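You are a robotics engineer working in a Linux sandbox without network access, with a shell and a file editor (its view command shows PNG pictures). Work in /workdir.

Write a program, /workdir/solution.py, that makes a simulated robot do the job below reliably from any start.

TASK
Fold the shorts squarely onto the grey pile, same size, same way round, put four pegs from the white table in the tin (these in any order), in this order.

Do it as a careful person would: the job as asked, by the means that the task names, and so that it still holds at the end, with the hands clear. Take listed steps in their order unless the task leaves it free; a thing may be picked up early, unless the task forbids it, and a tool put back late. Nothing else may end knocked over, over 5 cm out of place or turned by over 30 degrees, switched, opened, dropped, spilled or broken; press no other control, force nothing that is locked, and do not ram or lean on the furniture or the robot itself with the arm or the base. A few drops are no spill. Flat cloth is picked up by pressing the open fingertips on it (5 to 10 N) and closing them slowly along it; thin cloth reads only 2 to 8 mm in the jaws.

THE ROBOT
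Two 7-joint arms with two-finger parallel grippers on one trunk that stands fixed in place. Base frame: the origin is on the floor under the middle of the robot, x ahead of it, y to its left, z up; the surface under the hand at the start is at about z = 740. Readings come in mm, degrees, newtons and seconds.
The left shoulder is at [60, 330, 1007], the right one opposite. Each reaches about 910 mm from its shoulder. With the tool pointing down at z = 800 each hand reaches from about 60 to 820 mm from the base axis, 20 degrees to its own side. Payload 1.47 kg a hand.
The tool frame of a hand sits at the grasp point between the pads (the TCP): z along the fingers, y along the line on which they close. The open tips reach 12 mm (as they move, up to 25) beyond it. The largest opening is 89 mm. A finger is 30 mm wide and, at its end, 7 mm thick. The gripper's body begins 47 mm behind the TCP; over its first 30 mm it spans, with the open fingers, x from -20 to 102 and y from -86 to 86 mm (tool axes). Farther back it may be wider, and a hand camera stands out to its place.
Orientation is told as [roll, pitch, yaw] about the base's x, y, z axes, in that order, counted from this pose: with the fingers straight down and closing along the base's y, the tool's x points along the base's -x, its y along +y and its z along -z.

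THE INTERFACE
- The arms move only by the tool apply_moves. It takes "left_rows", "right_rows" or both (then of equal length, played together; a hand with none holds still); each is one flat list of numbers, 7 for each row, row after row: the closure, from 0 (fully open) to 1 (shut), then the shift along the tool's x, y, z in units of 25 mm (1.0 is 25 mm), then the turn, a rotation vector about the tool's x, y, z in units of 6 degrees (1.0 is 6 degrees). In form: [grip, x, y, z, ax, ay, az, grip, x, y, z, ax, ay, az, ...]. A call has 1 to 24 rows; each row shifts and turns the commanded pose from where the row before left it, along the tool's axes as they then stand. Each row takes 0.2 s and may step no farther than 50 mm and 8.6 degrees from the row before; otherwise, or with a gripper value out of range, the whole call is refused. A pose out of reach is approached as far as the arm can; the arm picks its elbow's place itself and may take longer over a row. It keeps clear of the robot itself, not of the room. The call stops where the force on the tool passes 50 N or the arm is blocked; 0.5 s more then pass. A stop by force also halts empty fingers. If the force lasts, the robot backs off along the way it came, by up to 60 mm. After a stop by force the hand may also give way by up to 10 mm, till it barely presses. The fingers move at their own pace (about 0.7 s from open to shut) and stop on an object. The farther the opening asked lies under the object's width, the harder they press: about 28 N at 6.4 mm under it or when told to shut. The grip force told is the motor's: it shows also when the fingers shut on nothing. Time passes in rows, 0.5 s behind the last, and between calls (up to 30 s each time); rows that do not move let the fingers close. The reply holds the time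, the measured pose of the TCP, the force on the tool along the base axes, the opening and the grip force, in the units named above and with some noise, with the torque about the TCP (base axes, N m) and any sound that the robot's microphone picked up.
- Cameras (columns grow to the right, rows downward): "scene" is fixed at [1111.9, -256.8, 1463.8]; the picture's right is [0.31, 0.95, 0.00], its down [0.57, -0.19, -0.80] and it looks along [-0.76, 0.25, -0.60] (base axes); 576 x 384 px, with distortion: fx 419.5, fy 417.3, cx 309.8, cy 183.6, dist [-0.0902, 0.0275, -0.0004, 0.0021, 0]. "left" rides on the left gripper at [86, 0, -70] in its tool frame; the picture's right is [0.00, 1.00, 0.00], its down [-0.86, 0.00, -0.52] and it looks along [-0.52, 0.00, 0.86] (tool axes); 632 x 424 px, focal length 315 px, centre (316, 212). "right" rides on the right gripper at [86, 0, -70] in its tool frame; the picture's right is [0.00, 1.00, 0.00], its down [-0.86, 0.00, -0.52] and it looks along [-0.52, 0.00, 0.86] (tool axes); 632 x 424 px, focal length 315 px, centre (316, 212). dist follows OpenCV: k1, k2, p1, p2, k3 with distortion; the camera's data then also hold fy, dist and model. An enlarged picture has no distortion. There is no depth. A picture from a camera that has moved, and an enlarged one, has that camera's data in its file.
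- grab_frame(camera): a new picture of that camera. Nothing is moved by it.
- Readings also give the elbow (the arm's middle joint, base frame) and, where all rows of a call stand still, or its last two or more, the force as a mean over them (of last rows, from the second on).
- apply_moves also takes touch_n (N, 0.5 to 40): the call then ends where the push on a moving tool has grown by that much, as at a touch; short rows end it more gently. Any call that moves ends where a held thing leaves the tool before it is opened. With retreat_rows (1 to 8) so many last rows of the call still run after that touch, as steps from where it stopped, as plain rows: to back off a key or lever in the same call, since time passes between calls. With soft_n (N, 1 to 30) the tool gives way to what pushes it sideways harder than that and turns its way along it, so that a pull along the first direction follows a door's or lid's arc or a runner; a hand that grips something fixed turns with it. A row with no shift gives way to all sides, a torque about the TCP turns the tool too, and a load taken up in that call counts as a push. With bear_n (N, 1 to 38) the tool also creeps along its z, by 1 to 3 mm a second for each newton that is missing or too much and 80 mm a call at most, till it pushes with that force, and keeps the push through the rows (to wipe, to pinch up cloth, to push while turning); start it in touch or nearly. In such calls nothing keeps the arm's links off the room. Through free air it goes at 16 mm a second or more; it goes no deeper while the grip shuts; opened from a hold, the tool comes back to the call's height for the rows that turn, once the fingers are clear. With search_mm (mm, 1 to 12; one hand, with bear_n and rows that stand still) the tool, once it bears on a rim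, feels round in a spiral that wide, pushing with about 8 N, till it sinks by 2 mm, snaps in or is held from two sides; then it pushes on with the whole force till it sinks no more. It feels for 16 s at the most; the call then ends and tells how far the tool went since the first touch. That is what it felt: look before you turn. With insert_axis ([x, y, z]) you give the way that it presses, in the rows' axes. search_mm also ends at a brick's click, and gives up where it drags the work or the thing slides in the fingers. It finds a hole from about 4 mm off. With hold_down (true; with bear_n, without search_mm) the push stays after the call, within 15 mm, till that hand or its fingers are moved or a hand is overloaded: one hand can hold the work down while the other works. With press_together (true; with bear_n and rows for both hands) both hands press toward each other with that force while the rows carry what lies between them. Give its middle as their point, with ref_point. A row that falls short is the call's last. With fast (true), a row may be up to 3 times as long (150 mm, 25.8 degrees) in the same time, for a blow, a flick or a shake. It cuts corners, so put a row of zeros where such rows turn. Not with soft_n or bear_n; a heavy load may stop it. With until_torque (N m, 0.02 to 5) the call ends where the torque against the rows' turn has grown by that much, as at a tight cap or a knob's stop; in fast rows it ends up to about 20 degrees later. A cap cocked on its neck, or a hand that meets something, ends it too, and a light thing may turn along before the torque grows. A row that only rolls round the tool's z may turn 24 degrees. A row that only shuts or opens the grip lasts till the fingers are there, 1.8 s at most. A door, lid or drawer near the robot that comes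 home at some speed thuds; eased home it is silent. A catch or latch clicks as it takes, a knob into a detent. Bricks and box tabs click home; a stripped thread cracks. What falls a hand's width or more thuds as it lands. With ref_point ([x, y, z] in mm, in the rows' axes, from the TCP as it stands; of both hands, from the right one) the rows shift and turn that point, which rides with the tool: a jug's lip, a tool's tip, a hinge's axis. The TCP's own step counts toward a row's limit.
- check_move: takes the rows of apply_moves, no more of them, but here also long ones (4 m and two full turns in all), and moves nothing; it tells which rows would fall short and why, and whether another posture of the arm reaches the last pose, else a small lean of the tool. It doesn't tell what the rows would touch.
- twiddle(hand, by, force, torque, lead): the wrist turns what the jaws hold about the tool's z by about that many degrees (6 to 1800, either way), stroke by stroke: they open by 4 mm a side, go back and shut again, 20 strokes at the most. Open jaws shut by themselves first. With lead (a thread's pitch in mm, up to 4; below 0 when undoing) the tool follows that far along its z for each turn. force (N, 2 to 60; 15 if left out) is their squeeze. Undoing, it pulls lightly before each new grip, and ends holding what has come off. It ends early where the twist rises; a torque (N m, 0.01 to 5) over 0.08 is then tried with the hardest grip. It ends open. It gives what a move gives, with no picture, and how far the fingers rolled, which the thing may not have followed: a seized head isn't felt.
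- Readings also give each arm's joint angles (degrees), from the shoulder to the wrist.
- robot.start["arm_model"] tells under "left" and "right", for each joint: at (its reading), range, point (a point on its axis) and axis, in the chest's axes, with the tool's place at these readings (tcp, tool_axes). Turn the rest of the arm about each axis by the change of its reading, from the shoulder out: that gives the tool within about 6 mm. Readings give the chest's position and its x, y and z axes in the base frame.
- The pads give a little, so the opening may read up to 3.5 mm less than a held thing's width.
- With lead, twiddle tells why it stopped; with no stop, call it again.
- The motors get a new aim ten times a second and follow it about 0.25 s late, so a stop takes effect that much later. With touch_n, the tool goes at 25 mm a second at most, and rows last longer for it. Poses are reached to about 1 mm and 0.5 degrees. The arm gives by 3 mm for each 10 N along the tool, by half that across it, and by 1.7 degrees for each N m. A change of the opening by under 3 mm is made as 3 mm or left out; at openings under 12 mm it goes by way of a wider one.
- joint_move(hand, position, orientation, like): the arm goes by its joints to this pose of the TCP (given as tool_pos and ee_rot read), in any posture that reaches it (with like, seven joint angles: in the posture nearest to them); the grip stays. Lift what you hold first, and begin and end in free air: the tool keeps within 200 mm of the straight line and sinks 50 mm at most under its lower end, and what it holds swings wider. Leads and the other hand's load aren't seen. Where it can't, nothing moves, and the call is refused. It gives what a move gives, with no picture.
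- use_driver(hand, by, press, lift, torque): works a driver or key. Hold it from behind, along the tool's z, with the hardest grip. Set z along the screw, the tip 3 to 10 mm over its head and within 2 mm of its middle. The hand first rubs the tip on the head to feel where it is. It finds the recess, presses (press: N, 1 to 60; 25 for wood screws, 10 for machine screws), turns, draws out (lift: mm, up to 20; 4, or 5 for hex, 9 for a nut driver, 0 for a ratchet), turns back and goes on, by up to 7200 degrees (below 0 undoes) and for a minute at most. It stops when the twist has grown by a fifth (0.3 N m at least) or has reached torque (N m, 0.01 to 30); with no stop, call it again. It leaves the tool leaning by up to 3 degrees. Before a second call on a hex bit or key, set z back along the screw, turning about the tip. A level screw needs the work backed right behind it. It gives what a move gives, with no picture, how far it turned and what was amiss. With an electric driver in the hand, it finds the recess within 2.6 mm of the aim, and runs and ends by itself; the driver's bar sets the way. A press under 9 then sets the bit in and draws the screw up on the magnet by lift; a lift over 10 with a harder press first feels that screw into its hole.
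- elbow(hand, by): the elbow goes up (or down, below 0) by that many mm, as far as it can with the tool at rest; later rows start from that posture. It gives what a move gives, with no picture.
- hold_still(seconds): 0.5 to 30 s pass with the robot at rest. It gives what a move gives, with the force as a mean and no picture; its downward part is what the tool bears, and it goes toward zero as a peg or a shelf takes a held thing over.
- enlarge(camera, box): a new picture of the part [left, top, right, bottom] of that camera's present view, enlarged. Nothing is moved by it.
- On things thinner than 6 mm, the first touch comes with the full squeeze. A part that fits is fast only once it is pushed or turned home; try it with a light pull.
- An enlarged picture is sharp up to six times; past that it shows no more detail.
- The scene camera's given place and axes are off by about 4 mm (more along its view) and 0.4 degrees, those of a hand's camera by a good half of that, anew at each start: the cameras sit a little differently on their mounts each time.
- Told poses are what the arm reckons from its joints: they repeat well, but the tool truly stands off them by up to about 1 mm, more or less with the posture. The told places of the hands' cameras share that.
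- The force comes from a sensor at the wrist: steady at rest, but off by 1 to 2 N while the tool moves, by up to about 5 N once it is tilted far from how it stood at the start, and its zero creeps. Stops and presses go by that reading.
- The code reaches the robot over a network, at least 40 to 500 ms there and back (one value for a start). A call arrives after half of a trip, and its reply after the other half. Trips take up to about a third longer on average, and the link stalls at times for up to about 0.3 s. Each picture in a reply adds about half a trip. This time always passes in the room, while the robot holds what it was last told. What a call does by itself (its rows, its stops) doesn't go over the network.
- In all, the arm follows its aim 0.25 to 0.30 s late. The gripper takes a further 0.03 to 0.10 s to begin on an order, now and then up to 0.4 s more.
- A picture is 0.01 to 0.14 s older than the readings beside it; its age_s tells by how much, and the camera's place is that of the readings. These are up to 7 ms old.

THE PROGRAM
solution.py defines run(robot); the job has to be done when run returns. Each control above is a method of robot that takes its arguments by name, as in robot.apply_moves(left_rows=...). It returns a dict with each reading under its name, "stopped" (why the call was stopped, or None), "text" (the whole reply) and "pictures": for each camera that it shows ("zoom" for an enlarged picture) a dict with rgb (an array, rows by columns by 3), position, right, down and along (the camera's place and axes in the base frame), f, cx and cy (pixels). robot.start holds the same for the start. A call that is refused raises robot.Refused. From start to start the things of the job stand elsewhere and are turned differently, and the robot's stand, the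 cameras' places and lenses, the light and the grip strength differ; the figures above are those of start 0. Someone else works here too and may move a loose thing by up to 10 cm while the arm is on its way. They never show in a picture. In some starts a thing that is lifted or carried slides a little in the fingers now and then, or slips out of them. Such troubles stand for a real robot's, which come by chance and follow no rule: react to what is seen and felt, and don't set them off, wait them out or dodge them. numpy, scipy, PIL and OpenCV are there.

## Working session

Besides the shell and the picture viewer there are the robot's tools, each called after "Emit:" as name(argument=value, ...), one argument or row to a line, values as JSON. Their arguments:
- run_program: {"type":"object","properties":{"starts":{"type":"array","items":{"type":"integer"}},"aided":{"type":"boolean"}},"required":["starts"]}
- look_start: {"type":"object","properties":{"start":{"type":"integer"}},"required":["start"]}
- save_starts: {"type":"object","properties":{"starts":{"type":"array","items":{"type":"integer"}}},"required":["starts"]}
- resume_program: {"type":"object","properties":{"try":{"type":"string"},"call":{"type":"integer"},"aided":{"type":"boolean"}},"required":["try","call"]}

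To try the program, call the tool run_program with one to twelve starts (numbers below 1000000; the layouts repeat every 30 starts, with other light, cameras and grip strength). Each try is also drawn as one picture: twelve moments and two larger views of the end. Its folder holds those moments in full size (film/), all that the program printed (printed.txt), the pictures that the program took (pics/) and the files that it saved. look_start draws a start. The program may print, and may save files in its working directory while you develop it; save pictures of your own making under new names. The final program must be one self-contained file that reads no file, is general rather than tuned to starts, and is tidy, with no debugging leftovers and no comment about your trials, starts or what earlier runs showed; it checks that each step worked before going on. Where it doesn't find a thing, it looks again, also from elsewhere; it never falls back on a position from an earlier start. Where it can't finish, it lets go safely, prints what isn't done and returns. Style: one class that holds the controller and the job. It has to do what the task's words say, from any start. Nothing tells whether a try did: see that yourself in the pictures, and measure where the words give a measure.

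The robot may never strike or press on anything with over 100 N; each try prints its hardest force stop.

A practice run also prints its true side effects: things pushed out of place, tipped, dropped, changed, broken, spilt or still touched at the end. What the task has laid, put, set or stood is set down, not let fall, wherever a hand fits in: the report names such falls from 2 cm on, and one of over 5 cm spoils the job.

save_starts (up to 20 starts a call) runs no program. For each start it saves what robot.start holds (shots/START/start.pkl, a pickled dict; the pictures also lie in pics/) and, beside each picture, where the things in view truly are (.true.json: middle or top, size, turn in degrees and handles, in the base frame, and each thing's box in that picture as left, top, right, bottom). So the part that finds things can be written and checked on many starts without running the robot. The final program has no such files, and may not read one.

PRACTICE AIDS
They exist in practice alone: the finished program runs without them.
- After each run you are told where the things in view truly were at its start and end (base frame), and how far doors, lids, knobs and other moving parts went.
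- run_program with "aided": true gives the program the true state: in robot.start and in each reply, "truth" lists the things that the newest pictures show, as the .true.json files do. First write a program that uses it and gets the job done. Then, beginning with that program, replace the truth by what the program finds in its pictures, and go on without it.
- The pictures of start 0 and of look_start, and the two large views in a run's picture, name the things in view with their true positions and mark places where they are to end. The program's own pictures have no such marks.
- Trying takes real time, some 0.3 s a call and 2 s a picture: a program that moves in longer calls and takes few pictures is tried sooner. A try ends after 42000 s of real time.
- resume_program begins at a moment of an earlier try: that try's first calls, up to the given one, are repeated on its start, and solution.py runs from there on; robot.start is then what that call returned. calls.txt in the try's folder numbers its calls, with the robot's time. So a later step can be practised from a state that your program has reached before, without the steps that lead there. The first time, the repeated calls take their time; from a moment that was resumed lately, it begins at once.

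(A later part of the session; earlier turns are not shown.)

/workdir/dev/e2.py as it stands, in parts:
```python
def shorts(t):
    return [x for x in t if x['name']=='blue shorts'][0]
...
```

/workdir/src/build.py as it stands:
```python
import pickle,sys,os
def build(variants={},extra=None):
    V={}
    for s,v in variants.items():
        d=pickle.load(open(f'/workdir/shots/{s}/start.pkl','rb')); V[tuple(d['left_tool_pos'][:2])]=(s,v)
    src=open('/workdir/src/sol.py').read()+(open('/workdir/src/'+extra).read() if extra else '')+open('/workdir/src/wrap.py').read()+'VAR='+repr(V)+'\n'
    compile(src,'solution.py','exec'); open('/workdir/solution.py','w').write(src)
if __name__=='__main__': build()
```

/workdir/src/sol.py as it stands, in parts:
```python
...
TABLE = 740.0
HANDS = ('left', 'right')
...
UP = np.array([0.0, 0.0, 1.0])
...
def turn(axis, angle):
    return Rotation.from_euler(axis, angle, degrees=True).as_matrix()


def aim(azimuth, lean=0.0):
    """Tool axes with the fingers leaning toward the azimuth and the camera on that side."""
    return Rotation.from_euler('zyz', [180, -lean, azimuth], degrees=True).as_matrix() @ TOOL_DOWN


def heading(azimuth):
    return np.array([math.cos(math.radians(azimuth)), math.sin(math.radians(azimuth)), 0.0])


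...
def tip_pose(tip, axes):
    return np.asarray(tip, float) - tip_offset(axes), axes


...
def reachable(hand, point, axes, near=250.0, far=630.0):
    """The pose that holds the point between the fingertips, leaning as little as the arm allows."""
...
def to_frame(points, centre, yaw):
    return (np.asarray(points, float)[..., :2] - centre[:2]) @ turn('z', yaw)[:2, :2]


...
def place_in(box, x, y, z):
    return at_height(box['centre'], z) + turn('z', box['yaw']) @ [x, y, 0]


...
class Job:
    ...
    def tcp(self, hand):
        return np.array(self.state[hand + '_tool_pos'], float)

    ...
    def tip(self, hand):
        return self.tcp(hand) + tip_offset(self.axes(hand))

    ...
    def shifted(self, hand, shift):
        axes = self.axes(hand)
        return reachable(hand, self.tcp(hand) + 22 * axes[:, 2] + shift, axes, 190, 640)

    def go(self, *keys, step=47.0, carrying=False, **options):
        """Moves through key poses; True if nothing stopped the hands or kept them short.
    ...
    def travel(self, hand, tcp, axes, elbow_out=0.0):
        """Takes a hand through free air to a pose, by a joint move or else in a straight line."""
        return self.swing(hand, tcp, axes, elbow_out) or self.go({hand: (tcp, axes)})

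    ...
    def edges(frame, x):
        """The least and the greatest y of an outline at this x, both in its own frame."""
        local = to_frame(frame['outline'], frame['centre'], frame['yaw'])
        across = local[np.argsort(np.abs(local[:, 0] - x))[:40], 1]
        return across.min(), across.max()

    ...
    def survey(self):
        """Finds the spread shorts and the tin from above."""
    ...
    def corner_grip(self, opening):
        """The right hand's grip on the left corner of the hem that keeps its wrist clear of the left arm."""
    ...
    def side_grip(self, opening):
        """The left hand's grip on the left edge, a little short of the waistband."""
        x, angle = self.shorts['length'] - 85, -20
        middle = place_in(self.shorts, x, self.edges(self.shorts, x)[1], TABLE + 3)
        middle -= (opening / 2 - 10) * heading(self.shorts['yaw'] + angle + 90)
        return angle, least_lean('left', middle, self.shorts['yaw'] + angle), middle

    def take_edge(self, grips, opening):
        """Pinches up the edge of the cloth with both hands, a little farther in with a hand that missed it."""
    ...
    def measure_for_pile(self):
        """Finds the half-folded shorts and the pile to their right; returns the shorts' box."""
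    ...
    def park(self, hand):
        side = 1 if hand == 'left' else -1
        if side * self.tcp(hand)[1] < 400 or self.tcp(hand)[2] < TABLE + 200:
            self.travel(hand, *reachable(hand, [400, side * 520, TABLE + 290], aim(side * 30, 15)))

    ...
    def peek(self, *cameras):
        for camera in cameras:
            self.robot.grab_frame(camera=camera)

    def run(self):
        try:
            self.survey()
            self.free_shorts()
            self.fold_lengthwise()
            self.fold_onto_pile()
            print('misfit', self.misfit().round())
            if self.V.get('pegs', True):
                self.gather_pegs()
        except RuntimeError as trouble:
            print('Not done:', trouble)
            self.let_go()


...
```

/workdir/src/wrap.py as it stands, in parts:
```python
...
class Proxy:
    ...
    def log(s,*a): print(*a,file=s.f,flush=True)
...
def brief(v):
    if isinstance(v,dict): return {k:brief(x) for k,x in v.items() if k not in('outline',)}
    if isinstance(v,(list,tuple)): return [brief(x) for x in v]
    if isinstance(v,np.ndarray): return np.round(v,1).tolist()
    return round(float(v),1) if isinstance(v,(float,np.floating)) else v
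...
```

```bash
cd /workdir; for s in 0 4 5 8 9 13 20; do echo "== $s $(head -1 runs/012_start$s/log.txt)"; grep -v "T peg\|T folded" runs/012_start$s/log.txt | grep -A3 "^\[1[18]\]\|^\[2[12]\] free_shorts>survey pic left" | grep "^\[1[18]\]\|T shorts\|T tin" | cut -c1-260; done; for d in runs/011_*; do head -1 $d/log.txt; done; python dev/show.py 012 'o:survey_left#1' rel=1 box=-40,530,-60,460 h=400 asp=0.92 z=745 cols=4 only=0,4,5,8,9,13,20,29
```

```text
== 0 start 0 {'roll': 45, 'lift': 40, 'slack': 14, 'pegs': False}
[11] free_shorts>draw_tin_off t=29.3  | r [513,76,741] f=[0,-4,16] gap=46.4 q=[-18,58,53,114,-72,12,5]
[18] free_shorts>draw_tin_off t=43.1 stopped in row 2 (right hand): the held thing left the tool; the commanded pose is now the | l [530,346,852] f=[0,0,0] gap=24.0 q=[-15,7,13,125,-2,49,0] | r [512,84,808] f=[0,0,0] gap=44.4 q=[-24,54,64,115,-61,20,-2]
      T shorts [[339, 343, 742], [331, -285, 744], [787, -155, 745], [791, 226, 750]] [788.0, 40.0, 742.0] 766.0
      T tin [561.0, 404.0, 762.0] -90.0 0
== 4 start 4 {'roll': 50, 'lift': 30, 'slack': 8, 'pegs': False}
[11] free_shorts>draw_tin_off t=22.7  | r [516,177,741] f=[0,-5,17] gap=46.4 q=[31,44,20,102,40,6,-72]
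[18] free_shorts>draw_tin_off t=34.5 stopped in row 2 (right hand): the held thing left the tool; the commanded pose is now the | l [528,449,850] f=[0,0,0] gap=24.0 q=[-32,9,18,122,-4,49,-12] | r [516,185,805] f=[1,-1,1] gap=44.4 q=[36,36,14,102,36,14,-63]
      T shorts [[343, 445, 742], [330, -181, 744], [789, -55, 745], [791, 331, 750]] [790.0, 143.0, 742.0] 765.0
      T tin [561.0, 506.0, 762.0] -90.0 0
== 5 start 5 {'roll': 35, 'lift': 40, 'slack': 20, 'pegs': False}
[11] free_shorts>draw_tin_off t=26.4  | r [414,128,741] f=[-1,-4,17] gap=46.4 q=[-4,48,46,117,-97,6,45]
[18] free_shorts>draw_tin_off t=41.1 stopped in row 2 (right hand): the held thing left the tool; the commanded pose is now the | l [430,398,851] f=[0,0,0] gap=24.0 q=[-19,-10,8,144,2,46,-12] | r [416,136,808] f=[1,0,-1] gap=45.9 q=[-12,43,58,122,-73,12,24]
      T shorts [[240, 388, 742], [228, -241, 744], [687, -111, 745], [693, 271, 750]] [689.0, 84.0, 742.0] 768.0
      T tin [461.0, 457.0, 762.0] -90.0 0
== 8 start 8 {'roll': 45, 'lift': 40, 'pg': 14.0, 'slack': 4, 'pegs': False}
[11] free_shorts>draw_tin_off t=21.9  | r [459,127,742] f=[2,-4,18] gap=14.5 q=[-11,57,53,113,-89,13,28]
[18] free_shorts>draw_tin_off t=36.0  | l [482,398,851] f=[0,0,0] gap=24.1 q=[-42,-1,33,134,1,46,-10] | r [459,133,810] f=[0,0,-1] gap=13.5 q=[-17,53,64,116,-74,20,17]
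      T shorts [[287, 410, 743], [278, -229, 744], [747, -109, 745], [748, 286, 749]] [749.0, 90.0, 742.0] 756.0
      T tin [515.0, 455.0, 762.0] -90.0 0
== 9 start 9 {'roll': 45, 'lift': 40, 'pg': 80.0, 'slack': 14, 'pegs': False}
[11] free_shorts>draw_tin_off t=25.4  | r [409,78,735] f=[1,1,9] gap=77.2 q=[-15,50,51,124,-103,7,43]
[18] free_shorts>draw_tin_off t=37.2 stopped in row 2 (right hand): the held thing left the tool; the commanded pose is now the | l [432,347,852] f=[0,0,0] gap=24.0 q=[-10,-11,8,145,2,46,-4] | r [411,85,806] f=[0,0,0] gap=78.8 q=[-24,42,63,130,-74,10,20]
      T shorts [[237, 330, 742], [231, -291, 744], [689, -157, 745], [687, 223, 750]] [686.0, 38.0, 742.0] 772.0
      T tin [467.0, 406.0, 762.0] -90.0 0
== 13 start 13 {'roll': 45, 'lift': 60, 'slack': 14, 'pegs': False}
[11] free_shorts>draw_tin_off t=28.8  | r [464,25,741] f=[-1,-3,17] gap=47.4 q=[-20,45,45,128,-73,-1,10]
[18] free_shorts>draw_tin_off t=42.7 stopped in row 2 (right hand): the held thing left the tool; the commanded pose is now the | l [481,299,852] f=[0,0,0] gap=24.0 q=[30,-2,-26,135,-1,46,5] | r [467,32,810] f=[1,0,0] gap=43.5 q=[-34,44,66,131,-59,12,-2]
      T shorts [[298, 291, 742], [279, -340, 744], [739, -211, 745], [741, 175, 750]] [739.0, -13.0, 742.0] 771.0
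      T tin [512.0, 357.0, 762.0] -90.0 0
== 20 start 20 {'roll': 55, 'lift': 40, 'slack': 20, 'pegs': False}
[11] free_shorts>draw_tin_off t=21.1  | r [411,175,742] f=[-2,-5,17] gap=46.0 q=[21,42,24,114,-68,-6,31]
[18] free_shorts>draw_tin_off t=32.9 stopped in row 2 (right hand): the held thing left the tool; the commanded pose is now the | l [428,449,851] f=[0,0,0] gap=24.0 q=[-25,-8,7,142,2,46,-19] | r [413,183,809] f=[-1,0,-1] gap=43.5 q=[5,39,46,117,-57,8,17]
      T shorts [[240, 448, 742], [230, -181, 744], [690, -55, 745], [691, 334, 751]] [691.0, 142.0, 742.0] 767.0
      T tin [456.0, 508.0, 762.0] -90.0 0
start 0 {'wall': 'R', 'hold': 70, 'roll': 20}
start 10 {'wall': 'R', 'hold': 70, 'roll': 40, 'pre': 6, 'n': 5}
start 13 {'wall': 'R', 'hold': 70, 'roll': 40, 'axis': [1, -0.6, 0]}
start 14 {'wall': 'L', 'hold': 150, 'roll': 55, 'hlean': 35}
start 18 {'wall': 'L', 'roll': 80, 'n': 5, 'step': 12}
start 19 {'wall': 'N', 'roll': 80, 'n': 5, 'step': 12}
start 23 {'wall': 'N', 'hold': 70, 'roll': 55}
start 29 {'wall': 'N', 'roll': 110, 'lift': 40, 'u': [0, 0.6, 1], 'n': 4, 'step': 15}
start 5 {'wall': 'R', 'hold': 70, 'roll': 40, 'axis': [1, 0.6, 0], 'lift': 30}
start 7 {'wall': 'R', 'hold': 70, 'roll': 30}
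start 8 {'wall': 'R', 'hold': 70, 'roll': 40}
start 9 {'wall': 'R', 'hold': 40, 'roll': 50, 'lift': 15, 'hlean': 35}
```

View /workdir/tmp/a.png

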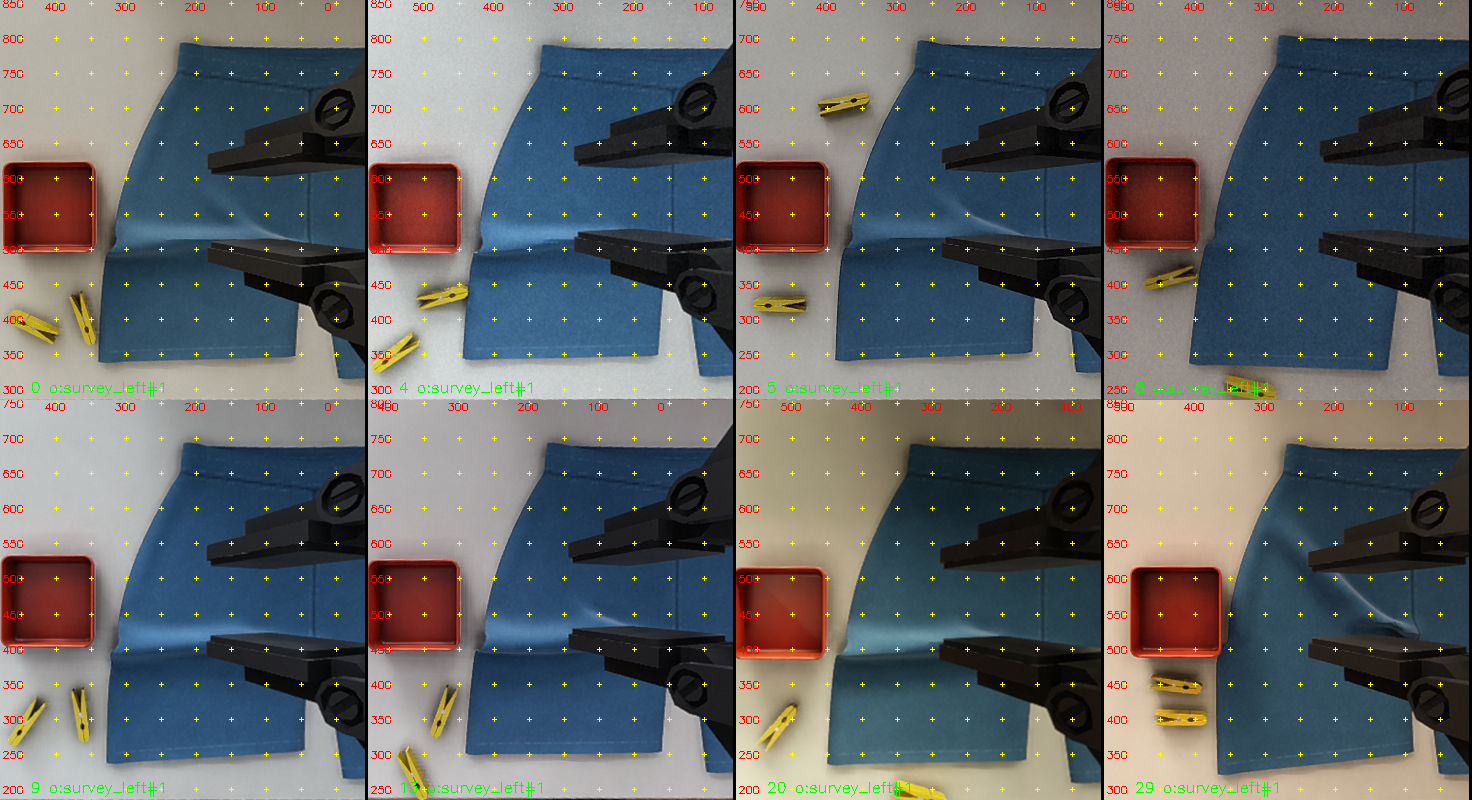

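```bash
cd /workdir; cat tmp/lay.txt | awk '{printf "%s:(%s,%s) ", $1,$2,$3} END{print ""}'; ls shots; for s in 2 16 24 28 4 8 9 5 13 20; do echo "== $s"; grep -v "T peg\|T folded\|T tin" runs/012_start$s/log.txt | grep -A9 "= corner_grip" | grep "corner_grip\|pinch\|fold_lengthwise t" | tail -n +1 | cut -c1-210 | sed -n '1p;6,7p'; grep -B4 -A1 "peek pic left" runs/012_start$s/log.txt | grep "fold_len.* t=\|T shorts" | cut -c1-210 | tail -2; done; cat src/fake.py | head -90
```

```text
0:(325,20) 1:(325,70) 2:(275,70) 3:(275,120) 4:(325,120) 5:(225,70) 6:(275,120) 7:(325,20) 8:(275,70) 9:(225,20) 10:(275,70) 11:(375,70) 12:(325,120) 13:(275,-30) 14:(225,70) 15:(275,120) 16:(375,20) 17:(325,-30) 18:(325,20) 19:(325,20) 20:(225,120) 21:(325,120) 22:(325,170) 23:(275,-30) 24:(225,170) 25:(375,-130) 26:(375,20) 27:(225,170) 28:(275,120) 29:(325,70) 
0
1
10
11
12
13
14
15
16
17
18
19
2
20
21
22
23
24
25
26
27
28
29
3
30
31
32
33
34
35
36
37
38
39
4
5
6
7
8
9
== 2
   = corner_grip [75, 34, [290.0, 358.7, 743.0]]
[12] fold_lengthwise t=26.4  | l [658,68,935] f=[-1,-1,0] gap=3.1 q=[5,43,32,62,-22,81,15] | r [309,65,1022] f=[1,0,0] gap=2.4 q=[-62,52,123,142,-54,38,44]
[13] fold_lengthwise t=30.2  | l [658,-30,836] f=[-1,-1,-1] gap=3.1 q=[18,58,28,50,-24,76,27] | r [323,-89,874] f=[1,0,0] gap=2.4 q=[-86,42,124,154,-38,47,98]
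[14] fold_lengthwise t=32.8  | l [652,-102,756] f=[-1,0,0] gap=3.1 q=[24,67,25,49,-26,61,36] | r [321,-204,758] f=[0,1,1] gap=2.4 q=[-87,17,107,157,-27,39,121]
      T shorts [[334, -198, 756], [276, -245, 744], [755, -125, 745], [746, -115, 776]] [754.0, 68.0, 753.0] 778.0
== 16
   = corner_grip [75, 40, [390.9, 311.7, 743.0]]
[12] fold_lengthwise t=30.7  | l [751,21,929] f=[0,0,-1] gap=3.2 q=[23,52,3,47,-3,63,7] | r [409,15,1025] f=[1,0,0] gap=3.6 q=[-71,48,116,136,-38,35,19]
[13] fold_lengthwise t=35.0  | l [750,-79,830] f=[-1,-1,0] gap=3.2 q=[29,62,2,48,-3,45,18] | r [428,-140,877] f=[2,0,-1] gap=3.2 q=[-92,27,116,143,-22,42,71]
[14] fold_lengthwise t=37.9  | l [751,-152,754] f=[-3,-2,1] gap=3.2 q=[34,73,1,48,-2,23,25] | r [427,-258,759] f=[3,3,4] gap=3.6 q=[-97,-9,111,149,18,29,73]
      T shorts [[433, -253, 754], [379, -296, 743], [855, -174, 745], [836, -149, 800]] [853.0, 15.0, 758.0] 800.0
== 24
   = corner_grip [95, 42, [239.3, 468.0, 743.0]]
[12] fold_lengthwise t=28.1  | l [609,171,937] f=[0,0,0] gap=2.4 q=[-20,26,45,91,-19,71,10] | r [259,168,1037] f=[0,0,-2] gap=3.7 q=[-41,38,112,129,-29,31,23]
[13] fold_lengthwise t=32.1  | l [609,72,835] f=[-1,-1,0] gap=2.4 q=[-4,38,39,90,-26,61,28] | r [283,0,880] f=[1,1,-1] gap=3.1 q=[-78,24,132,147,-14,40,103]
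[14] fold_lengthwise t=34.8  | l [608,-1,757] f=[-1,-1,0] gap=2.4 q=[7,51,34,81,-32,58,38] | r [277,-113,757] f=[1,0,1] gap=3.1 q=[-91,8,133,158,-10,32,147]
      T shorts [[282, -118, 748], [226, -149, 743], [702, -21, 745], [693, 6, 768]] [692.0, 178.0, 744.0] 775.0
== 28
   = corner_grip [85, 38, [288.2, 414.8, 743.0]]
[12] fold_lengthwise t=26.1  | l [662,116,935] f=[0,0,0] gap=2.5 q=[-3,40,36,67,-23,80,12] | r [304,118,1030] f=[1,-1,0] gap=2.9 q=[-55,41,117,135,-37,31,29]
[13] fold_lengthwise t=30.0  | l [662,21,835] f=[-3,0,0] gap=2.5 q=[8,53,34,63,-28,72,27] | r [319,-43,877] f=[3,0,0] gap=2.9 q=[-85,29,130,150,-21,40,96]
[14] fold_lengthwise t=32.7  | l [658,-56,758] f=[-5,-1,1] gap=2.5 q=[20,68,30,47,-29,70,32] | r [314,-153,762] f=[5,5,8] gap=2.9 q=[-95,9,126,157,-13,33,130]
      T shorts [[317, -152, 752], [277, -206, 743], [752, -71, 745], [741, -53, 769]] [738.0, 125.0, 753.0] 780.0
== 4
   = corner_grip [75, 34, [357.4, 417.9, 743.0]]
[31] fold_lengthwise t=59.5  | l [696,138,932] f=[0,0,0] gap=3.2 q=[4,46,25,55,-18,83,7] | r [379,128,1017] f=[1,-1,1] gap=2.0 q=[-45,41,104,127,-47,31,35]
[32] fold_lengthwise t=63.5  | l [697,40,836] f=[0,0,0] gap=3.2 q=[15,58,22,49,-19,75,19] | r [393,-24,873] f=[1,0,0] gap=2.0 q=[-62,24,103,138,-25,40,88]
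[33] fold_lengthwise t=66.2  | l [693,-31,756] f=[0,1,1] gap=3.2 q=[21,67,20,46,-20,64,27] | r [392,-137,757] f=[0,0,1] gap=2.0 q=[-38,12,65,146,-22,30,120]
      T shorts [[390, -120, 757], [330, -181, 744], [790, -57, 744], [791, -45, 765]] [791.0, 140.0, 749.0] 777.0
== 8
   = corner_grip [75, 36, [300.9, 382.7, 743.0]]
[30] fold_lengthwise t=62.2  | l [655,87,935] f=[0,0,0] gap=3.3 q=[3,40,31,67,-19,79,13] | r [313,85,1025] f=[1,-1,-1] gap=2.3 q=[-68,40,126,141,-40,28,36]
[31] fold_lengthwise t=66.1  | l [656,-9,835] f=[-1,0,0] gap=3.3 q=[16,54,26,58,-22,72,26] | r [322,-70,875] f=[1,0,0] gap=2.3 q=[-93,32,133,154,-25,40,92]
[32] fold_lengthwise t=68.8  | l [650,-82,757] f=[-1,0,1] gap=3.3 q=[25,66,23,48,-24,66,33] | r [319,-185,758] f=[2,1,1] gap=2.3 q=[-98,9,124,157,-13,36,114]
      T shorts [[318, -170, 756], [278, -229, 743], [749, -104, 745], [737, -97, 775]] [749.0, 87.0, 755.0] 780.0
== 9
   = corner_grip [55, 40, [253.8, 307.9, 743.0]]
[31] fold_lengthwise t=61.4  | l [596,26,937] f=[0,0,-1] gap=2.8 q=[2,36,41,76,-23,77,26] | r [283,15,1016] f=[0,0,-1] gap=3.2 q=[170,73,-132,151,76,65,-32]
[32] fold_lengthwise t=65.2  | l [601,-69,837] f=[0,0,-1] gap=2.8 q=[17,52,34,65,-28,71,38] | r [302,-135,873] f=[0,0,0] gap=3.2 q=[143,70,-119,152,61,86,7]
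[33] fold_lengthwise t=67.5  | l [599,-144,757] f=[0,0,0] gap=2.8 q=[28,67,30,49,-30,67,44] | r [307,-255,757] f=[0,2,3] gap=3.2 q=[116,67,-94,152,65,81,22]
      T shorts [[299, -241, 749], [230, -292, 743], [689, -158, 744], [693, -136, 767]] [686.0, 39.0, 743.0] 788.0
== 5
   = corner_grip [75, 38, [255.4, 360.9, 743.0]]
[31] fold_lengthwise t=71.2  | l [594,78,941] f=[0,0,-1] gap=2.4 q=[-9,31,46,84,-22,74,21] | r [282,71,1020] f=[1,0,-2] gap=2.4 q=[-88,35,146,148,-15,24,19]
[32] fold_lengthwise t=75.4  | l [597,-21,838] f=[0,0,-1] gap=2.4 q=[8,46,38,77,-29,67,36] | r [306,-83,875] f=[1,0,-1] gap=1.9 q=[-114,30,154,158,-9,39,78]
[33] fold_lengthwise t=78.5  | l [598,-96,757] f=[0,0,0] gap=2.4 q=[20,61,35,62,-33,66,43] | r [303,-197,757] f=[0,1,1] gap=1.9 q=[-116,8,143,158,-8,38,108]
      T shorts [[312, -191, 751], [228, -241, 745], [687, -114, 745], [692, -72, 769]] [690.0, 83.0, 742.0] 781.0
== 13
   = corner_grip [45, 28, [317.1, 274.4, 743.0]]
[31] fold_lengthwise t=70.8  | l [645,-20,938] f=[0,0,-1] gap=2.6 q=[18,51,30,47,-23,85,22] | r [337,-30,1019] f=[1,-1,-2] gap=4.5 q=[56,-43,-9,157,-17,26,30]
[32] fold_lengthwise t=74.1  | l [639,-119,835] f=[-1,0,0] gap=2.6 q=[25,59,27,51,-26,65,35] | r [349,-179,875] f=[0,0,-1] gap=4.5 q=[43,-31,-19,158,-7,44,48]
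[33] fold_lengthwise t=77.0  | l [640,-192,754] f=[0,0,0] gap=2.6 q=[32,71,24,46,-28,50,42] | r [356,-303,757] f=[0,0,0] gap=4.5 q=[31,-7,-26,159,-5,33,54]
      T shorts [[346, -290, 755], [279, -340, 744], [739, -212, 745], [740, -181, 768]] [740.0, -15.0, 742.0] 782.0
== 20
   = corner_grip [95, 36, [249.6, 425.2, 743.0]]
[31] fold_lengthwise t=58.0  | l [593,134,939] f=[0,0,0] gap=3.2 q=[-19,26,49,92,-21,71,16] | r [271,127,1032] f=[0,0,-2] gap=2.8 q=[-53,40,118,134,-25,32,17]
[32] fold_lengthwise t=61.8  | l [594,35,838] f=[0,0,0] gap=3.2 q=[-2,40,41,88,-29,63,33] | r [299,-37,879] f=[0,0,0] gap=2.5 q=[-91,26,138,150,-12,41,95]
[33] fold_lengthwise t=64.4  | l [595,-40,757] f=[0,0,0] gap=3.2 q=[10,54,36,77,-34,60,42] | r [291,-148,757] f=[0,0,1] gap=2.5 q=[-104,7,140,158,-8,36,137]
      T shorts [[291, -155, 747], [230, -181, 744], [690, -55, 744], [688, -54, 764]] [692.0, 137.0, 755.0] 780.0
"""kinematic stand-in with drawn pictures: checks flow, rows, reach and clearance"""
import sys,pickle,os,importlib.util,traceback,numpy as np,cv2
sys.path.insert(0,'/workdir/dev'); sys.path.insert(0,'/workdir/tmp')
from scipy.spatial.transform import Rotation as Rot
from kin import rot,R0,Arm
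from clear import chain,sd
from lay import things
from vis import project
import base as B
def rect(c,yaw,l,w):
    return np.array([[1,1],[1,-1],[-1,-1],[-1,1]])*[l/2,w/2]@B.rz(yaw)[:2,:2].T+c[:2]
class Fake:
    class Refused(Exception): pass
    def __init__(s,st,m):
        s.m=m; s.start=pickle.load(open(f'/workdir/shots/{st}/start.pkl','rb')); T=things(st)
        S=[t for t in T if t['name']=='blue shorts'][0]; s.o=np.array([S['neck'][0]-480,S['neck'][1]])
        P=sorted([t for t in T if t['name']=='folded grey shorts'],key=lambda t:-t['centre'][2]); s.pile=np.array(P[0]['centre'][:2]) if P else s.o+[250,-470]
        t=[t for t in T if t['name']=='tin']; s.tin=(np.array(t[0]['centre'][:2]),t[0]['yaw']) if t else (s.o+[235,357],-90)
        s.pegs=[]
        for t in T:
            if t['name']=='peg' and all(np.linalg.norm(p[0][:2]-t['centre'][:2])>5 for p in s.pegs): s.pegs.append([np.array(t['centre'],float),t['yaw'],None])
        s.l={k:v for k,v in s.start.items() if k not in('pictures','truth','arm_model')}
        s.P={h:(np.array(s.l[h+'_tool_pos']),rot(*s.l[h+'_ee_rot'])) for h in('left','right')}
        s.A={h:Arm(s.start,h) for h in s.P}; s.q={h:np.array(s.l[h+'_joint angles']) for h in s.P}; s.stage=0
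    def out(s,dt,**k):
        s.l=dict(s.l); s.l['time']+=dt; s.l['stopped']=None; s.l['text']=''; C={}
        for h,(p,R) in s.P.items():
            s.l[h+'_tool_pos']=p.tolist(); s.l[h+'_ee_rot']=Rot.from_matrix(R@R0).as_euler('xyz',degrees=True).tolist(); s.l[h+'_joint angles']=s.q[h].tolist()
            C[h]=chain(s.A[h],s.q[h]); s.l[h+'_elbow']=C[h]['up2'][1].tolist()
        r={**s.l,**k}
        d=min((sd(C['left'][a],C['right'][b])-(55 if a in('cam','hand','fing') and b in('cam','hand','fing') else 90 if 'cam' in(a,b) else 125),a,b) for a in C['left'] for b in C['right'])
        if d[0]<0: r['reach clear']=f'{d[0]:.0f} {d[1]} {d[2]}'
        return r
    def joint_move(s,hand,position,orientation,like=None):
        s.P[hand]=(np.array(position),rot(*orientation)); s.q[hand],e,a=s.A[hand].ik(*s.P[hand],like,200)
        return s.out(3.5,**({'reach':f'jm {e:.0f} {a:.0f}'} if e>2 else {}))
    def apply_moves(s,left_rows=None,right_rows=None,**k):
        x={}; st=[f.name for f in traceback.extract_stack()]; slow=0
        for h,rows in(('left',left_rows),('right',right_rows)):
            if not rows: continue
            rows=np.array(rows).reshape(-1,7); n=len(rows); assert n<=24
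            for i,r in enumerate(rows):
                assert np.linalg.norm(r[1:4])<=2 and np.linalg.norm(r[4:])*6<=8.6 and 0<=r[0]<=1,(h,r)
                if 'touch_n' in k: slow+=max(np.linalg.norm(r[1:4])-0.2,0)
                p,R=s.P[h]; s.P[h]=(p+R@r[1:4]*25,R@Rot.from_rotvec(r[4:]*6,degrees=True).as_matrix())
                s.q[h],e,a=s.A[h].ik(*s.P[h],s.q[h],25)
                if e>3: x[h+' reach']=f'row {i} off {e:.0f} q={s.q[h].round()}'
                g=89*(1-r[0]); tip=s.P[h][0]+22*s.P[h][1][:,2]; az=np.degrees(np.arctan2(*s.P[h][1][1::-1,1]))+90
                for pg in s.pegs:
                    if pg[2] is None and g<18<s.l[h+'_finger_gap'] and np.linalg.norm(pg[0]-tip)<14: pg[2]=(h,pg[1]-az,pg[0]-tip)
                    if pg[2] and pg[2][0]==h:
                        pg[0]=tip+pg[2][2]; pg[1]=az+pg[2][1]
                        if g>19: pg[2]=None
                        else: g=18
                s.l[h+'_finger_gap']=max(g,3.5 if 'fold_lengthwise' in st or 'draw_tin_off' in st else 9 if 'fold_onto_pile' in st else 0)
        if 'draw_tin_off' in st and 'hold_down' in k: s.tin=(s.tin[0]+[0,30],s.tin[1])
        if 'fold_onto_pile' in st: s.stage=max(s.stage,2 if s.l['left_finger_gap']<12 else 3 if s.stage==2 else 1)
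        return s.out(0.2*n+0.7+slow,**x)
    def check_move(s,**k): return {'text':''}
    def grab_frame(s,camera):
        p=dict(s.start['pictures'][camera])
        if camera!='scene':
            x,R=s.P[camera]; p.update(position=x+R@[86,0,-70],right=R[:,1],down=R@[-0.857,0,-0.515],along=R@[-0.515,0,0.857])
        im=np.full_like(p['rgb'],(140,90,60))
        def poly(P,z,c,hull=False):
            P=np.vstack([np.linspace(a,b,12) for a,b in zip(P,np.roll(P,-1,0))]); zs=np.atleast_1d(z)
            u,v,w=project(p,np.vstack([np.c_[P,np.full(len(P),zz)] for zz in zs])); k=w>25
            if k.sum()<3: return
            U=np.clip(np.c_[u-.5,v-.5][k]*8,-9e4,9e4).astype(np.int32); cv2.fillPoly(im,[cv2.convexHull(U) if hull else U],c,shift=3)
        poly(np.array([[-45,470],[660,470],[660,-650],[-45,-650]])+s.o,740,(190,190,190),True)
        half=np.array([(0,-25)]+[(a,-B.W(a)) for a in(0,155,180,280,330,380,430,480)]+[(480,0),(187,0)])
        if s.stage<2: poly(half+s.o,745,(50,110,160))
        if s.stage<1: poly(half*[1,-1]+s.o,745,(50,110,160))
        poly(s.m.PILE_SHAPE+s.pile,769,(115,115,118))
        if s.stage>2: poly(s.m.PILE_SHAPE+s.pile,783,(50,110,160))
        poly(rect(*s.tin,120,120),[740,785],(180,50,35),True)
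        for c,y,_ in s.pegs: poly(rect(c,y,70,19),[c[2]-8,c[2]+8],(200,175,30),True)
        p['rgb']=im
        return {'pictures':{camera:p}}
if __name__=='__main__':
    d=f'/workdir/tmp/fk{os.getpid()}'; os.makedirs(d); os.chdir(d)
    sp=importlib.util.spec_from_file_location('solution','/workdir/solution.py'); m=importlib.util.module_from_spec(sp); sp.loader.exec_module(m)
    for st in sys.argv[1:]:
        F=Fake(int(st),m); m.run(F)
        print('==',st,F.o,'t=%.0f'%F.l['time'],'in tin',sum(np.abs(p[0][:2]-F.tin[0]).max()<40 for p in F.pegs),flush=True)
        os.system(f"grep -E '!!' log.txt | sed 's/|.*!! /!!/' | cut -c1-150 | head -6; cp log.txt /workdir/tmp/fake{st}.txt")
    os.system(f'rm -r {d}')
```

```bash
cd /workdir; python -c "
import pickle
for s in (2,32,3,33):
    d=pickle.load(open(f'shots/{s}/start.pkl','rb')); print(s,d['left_tool_pos'],d['right_tool_pos'],d['pictures']['scene']['position'],d['pictures']['scene']['f'])
"
```

```text
2 [496.2, 401.1, 1031.5] [494.0, -95.0, 977.0] [ 942.8 -136.5 1729. ] 411.3
32 [444.2, 337.3, 1057.9] [387.8, -54.2, 1052.7] [ 681.9 -502.4 1710. ] 415.5
3 [433.9, 376.9, 992.5] [458.3, -69.5, 997.0] [ 880.2 -440.6 1821.8] 366.6
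33 [394.1, 419.4, 1057.9] [517.7, 9.2, 1034.6] [1166.5 -620.7 1998.4] 490.7
```

Emit:
save_starts(
  starts=[62,92,122,152,182,63,93,123,153,58],
)

```text
shots/62: start.pkl, pics/000_scene.true.json, pics/000_right.true.json, pics/000_left.true.json
shots/92: start.pkl, pics/000_scene.true.json, pics/000_right.true.json, pics/000_left.true.json
shots/122: start.pkl, pics/000_scene.true.json, pics/000_right.true.json, pics/000_left.true.json
shots/152: start.pkl, pics/000_scene.true.json, pics/000_right.true.json, pics/000_left.true.json
shots/182: start.pkl, pics/000_scene.true.json, pics/000_right.true.json, pics/000_left.true.json
shots/63: start.pkl, pics/000_scene.true.json, pics/000_right.true.json, pics/000_left.true.json
shots/93: start.pkl, pics/000_scene.true.json, pics/000_right.true.json, pics/000_left.true.json
shots/123: start.pkl, pics/000_scene.true.json, pics/000_right.true.json, pics/000_left.true.json
shots/153: start.pkl, pics/000_scene.true.json, pics/000_right.true.json, pics/000_left.true.json
shots/58: start.pkl, pics/000_scene.true.json, pics/000_right.true.json, pics/000_left.true.json
```

```bash
cd /workdir; cp src/sol.py src/sol_v2.py; cat > src/x2.py <<'EOF'

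class Dev(Job):
    def fold_lengthwise(self):
        V=self.V
        opening, yaw = V.get('op',45.0), self.shorts['yaw']
        grips = {'left': self.side_grip(opening)}
        angle, lean, middle = grips['left']
        self.travel('left', *tip_pose(middle + 85 * UP, aim(yaw + angle, lean)), elbow_out=45)
        grips['right'] = angle, lean, middle = self.corner_grip(opening)
        self.travel('right', *tip_pose(middle + [30, -170, 70], aim(yaw + angle, max(lean, 25))), elbow_out=55)
        self.go({'right': (*tip_pose(middle + [15, -90, 35], aim(yaw + angle, max(lean, 25))), opening)})
        self.take_edge(grips, opening)
        short = {'left': V.get('kl', 16), 'right': V.get('kr', 4)}
        roll = {'left': V.get('lroll', 0), 'right': V.get('rroll', 0)}
        slack = V.get('slack', 14); zend=V.get('zend',18)
        held = {hand: to_frame(self.tip(hand), self.shorts['centre'], yaw) for hand in HANDS}
        self.robot.log('held',brief(held))

        def flap(hand, phase):
            (x, width), (angle, lean0, _) = held[hand], grips[hand]
            if phase <= 1:
                arc = phase * math.pi / 2
                y, z = width * math.cos(arc), width * (math.sin(arc) + 1 - math.cos(arc)) / 2
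            else:
                y, z = (1 - phase) * (width - short[hand]), (2 - phase) * width + (phase - 1) * zend
            if hand == 'left':
                lean, last_angle = lean0 * (1 - phase / 2), -10
            else:
                lean, last_angle = np.interp(phase, [0, 0.6, 1.1, 1.8], [lean0, 45, 40, 0]), -angle
                x += slack * np.clip((phase - 0.5) / 1.2, 0, 1)
            spin = (last_angle - angle) * np.clip((phase - 0.8) / 1.1, 0, 1)
            s=np.clip((phase-1.4)/0.55,0,1)
            axes = turn('z', yaw + angle) @ turn('y', -lean) @ turn('z',spin) @ turn('x',roll[hand]*s) @ aim(0, lean0*s*V.get('rl',0)*(hand=='right'))
            return reachable(hand, place_in(self.shorts, x, y, TABLE + 2 + z), axes, near=200, far=635)

        phases = [*np.linspace(0, 1, 13)[1:], *np.linspace(1, 2, 15)[1:]]
        for part in (phases[:12], phases[12:20], phases[20:]):
            if not self.go(*[{hand: flap(hand, phase) for hand in HANDS} for phase in part], carrying=True):
                self.robot.log('INTERRUPTED')
        self.peek('left', 'right')
        away = {'left': 40 * heading(yaw - 90), 'right': 40 * heading(yaw - V.get('aw',1)*grips['right'][0] - 90)}
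        sz=V.get('sz',0)
        self.go({hand: (None, None, 24.0) for hand in HANDS},
                *[{hand: self.shifted(hand, f*away[hand] + rise * UP) for hand in HANDS} for f,rise in ((0.3,sz),(1,sz), (1,70))], step=15)

    def pinch(self, grips, opening, force, rows, inner_stays):
        above = {hand: (*tip_pose(middle + 4 * UP, axes), opening) for hand, (middle, axes) in grips.items()}
        if not self.go(above, step=25):
            return False
        still = {hand: () for hand in grips}
        self.go({**still, 'rows': 4}, bear_n=force)
        slide = opening / 2 - 3 if inner_stays else 0
        shut = {hand: (self.tcp(hand) + slide * axes[:, 1], None, 0.0) for hand, (_, axes) in grips.items()}
        self.go({**shut, 'rows': rows}, still, bear_n=force)
        return True

    def stroke(self,half):
        V=self.V; yaw=half['yaw']; L=half['size'][0]
        ax={'left':turn('z',yaw)@turn('x',-25)@aim(0),'right':turn('z',yaw)@turn('x',25)@aim(0)}
        def P(h,x,y,z): return reachable(h,place_in(half,x,y,TABLE+z+3),ax[h],near=200)
        first=True
        for x in (L/2-130,-L/2+110):
            lo,hi=self.edges(half,x)
            if first:
                self.travel('right',*P('right',x,hi-115,120))
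                if V['sm']==1: self.travel('left',*P('left',x,hi-20,120))
                else: self.park('left')
            first=False
            if V['sm']==1:
                self.go({'left':(*P('left',x,hi-20,45),0.),'right':(*P('right',x,hi-105,45),0.)},{'left':P('left',x,hi-20,4),'right':P('right',x,hi-105,11)},step=25)
                self.go({'right':P('right',x,lo+3,11)},step=20,bear_n=2)
                self.go({h:(self.tcp(h)+50*UP,) for h in HANDS})
            else:
                self.go({'right':(*P('right',x,hi-30,45),0.)},{'right':P('right',x,hi-50,13)})
                self.go({'right':P('right',x,lo+3,12)},step=25)
                self.go({'right':(self.tcp('right')+50*UP,)})

    def run(self):
        try:
            self.survey()
            self.fold_lengthwise()
            half=self.measure_for_pile()
            if self.V.get('sm'):
                self.stroke(half)
                self.measure_for_pile()
        except RuntimeError as trouble:
            print('Not done:', trouble)
EOF
cat > tmp/b.py <<'EOF'
import sys; sys.path.insert(0,'/workdir/src')
from build import build
V={2:dict(sz=-3,sm=1),32:dict(rl=0.7,sz=-3,sm=1),62:dict(rroll=35,lroll=25,zend=22,sz=-3,sm=2),92:dict(rl=0.7,rroll=30,lroll=25,zend=22,sz=-3,sm=2),
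122:dict(sz=-3,kl=10,kr=-8,aw=0.4,sm=2),152:dict(op=32.,sz=-3,rl=0.4,aw=0.6,sm=1),
3:dict(sz=-3,sm=2),33:dict(rl=0.7,sz=-3,sm=2),63:dict(rroll=35,lroll=25,zend=22,sz=-3,sm=1),93:dict(rl=1,rroll=30,lroll=25,zend=22,sz=-3,sm=1),
123:dict(sz=-3,kl=10,kr=-8,aw=0.4,rl=0.7,slack=22,sm=1),153:dict(op=32.,sz=-3,rl=1,aw=0.6,slack=8,sm=2)}
build(V,'x2.py'); print(list(V))
EOF
python tmp/b.py; python src/fake.py 2 32 92 93 153 63
```

```text
[2, 32, 62, 92, 122, 152, 3, 33, 63, 93, 123, 153]
== 2 [275.  70.] t=76 in tin 0
[23] stroke JM t=45.1  !!reach clear: -85 fing fore
== 32 [275.  70.] t=76 in tin 0
[23] stroke JM t=45.1  !!reach clear: -85 fing fore
== 92 [275.  70.] t=73 in tin 0
[14] fold_lengthwise t=31.4  !!right reach: row 9 off 5 q=[-123.   10.  173.  163.  -59.   45.  173.]
[17] fold_lengthwise t=33.9  !!right reach: row 8 off 4 q=[-114.   26.  173.  166.  -45.   64.  173.]
[23] stroke JM t=45.3  !!reach clear: -85 fing fore
== 93 [275. 120.] t=76 in tin 0
[23] stroke JM t=45.3  !!reach clear: -80 fing fore
== 153 [275. 120.] t=73 in tin 0
[23] stroke JM t=45.3  !!reach clear: -79 fing fore
== 63 [275. 120.] t=76 in tin 0
[14] fold_lengthwise t=31.4  !!right reach: row 10 off 7 q=[-129.    7.  173.  163.  -60.   34.  173.]
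[17] fold_lengthwise t=33.9  !!right reach: row 8 off 5 q=[-118.   30.  173.  167.  -42.   52.  173.]
[23] stroke JM t=45.3  !!reach clear: -80 fing fore
```

```bash
cd /workdir; python - <<'EOF'
s=open('src/x2.py').read()
s=s.replace("""                self.travel('right',*P('right',x,hi-115,120))
                if V['sm']==1: self.travel('left',*P('left',x,hi-20,120))
                else: self.park('left')
""","""                if V['sm']==1: self.travel('left',*P('left',x,hi+20,120))
                else: self.park('left')
                self.travel('right',*P('right',x,hi-135,120))
""")
open('src/x2.py','w').write(s)
EOF
python tmp/b.py; python src/fake.py 2 33 123
```

```text
[2, 32, 62, 92, 122, 152, 3, 33, 63, 93, 123, 153]
== 2 [275.  70.] t=76 in tin 0
== 33 [275. 120.] t=72 in tin 0
== 123 [275. 120.] t=76 in tin 0
```

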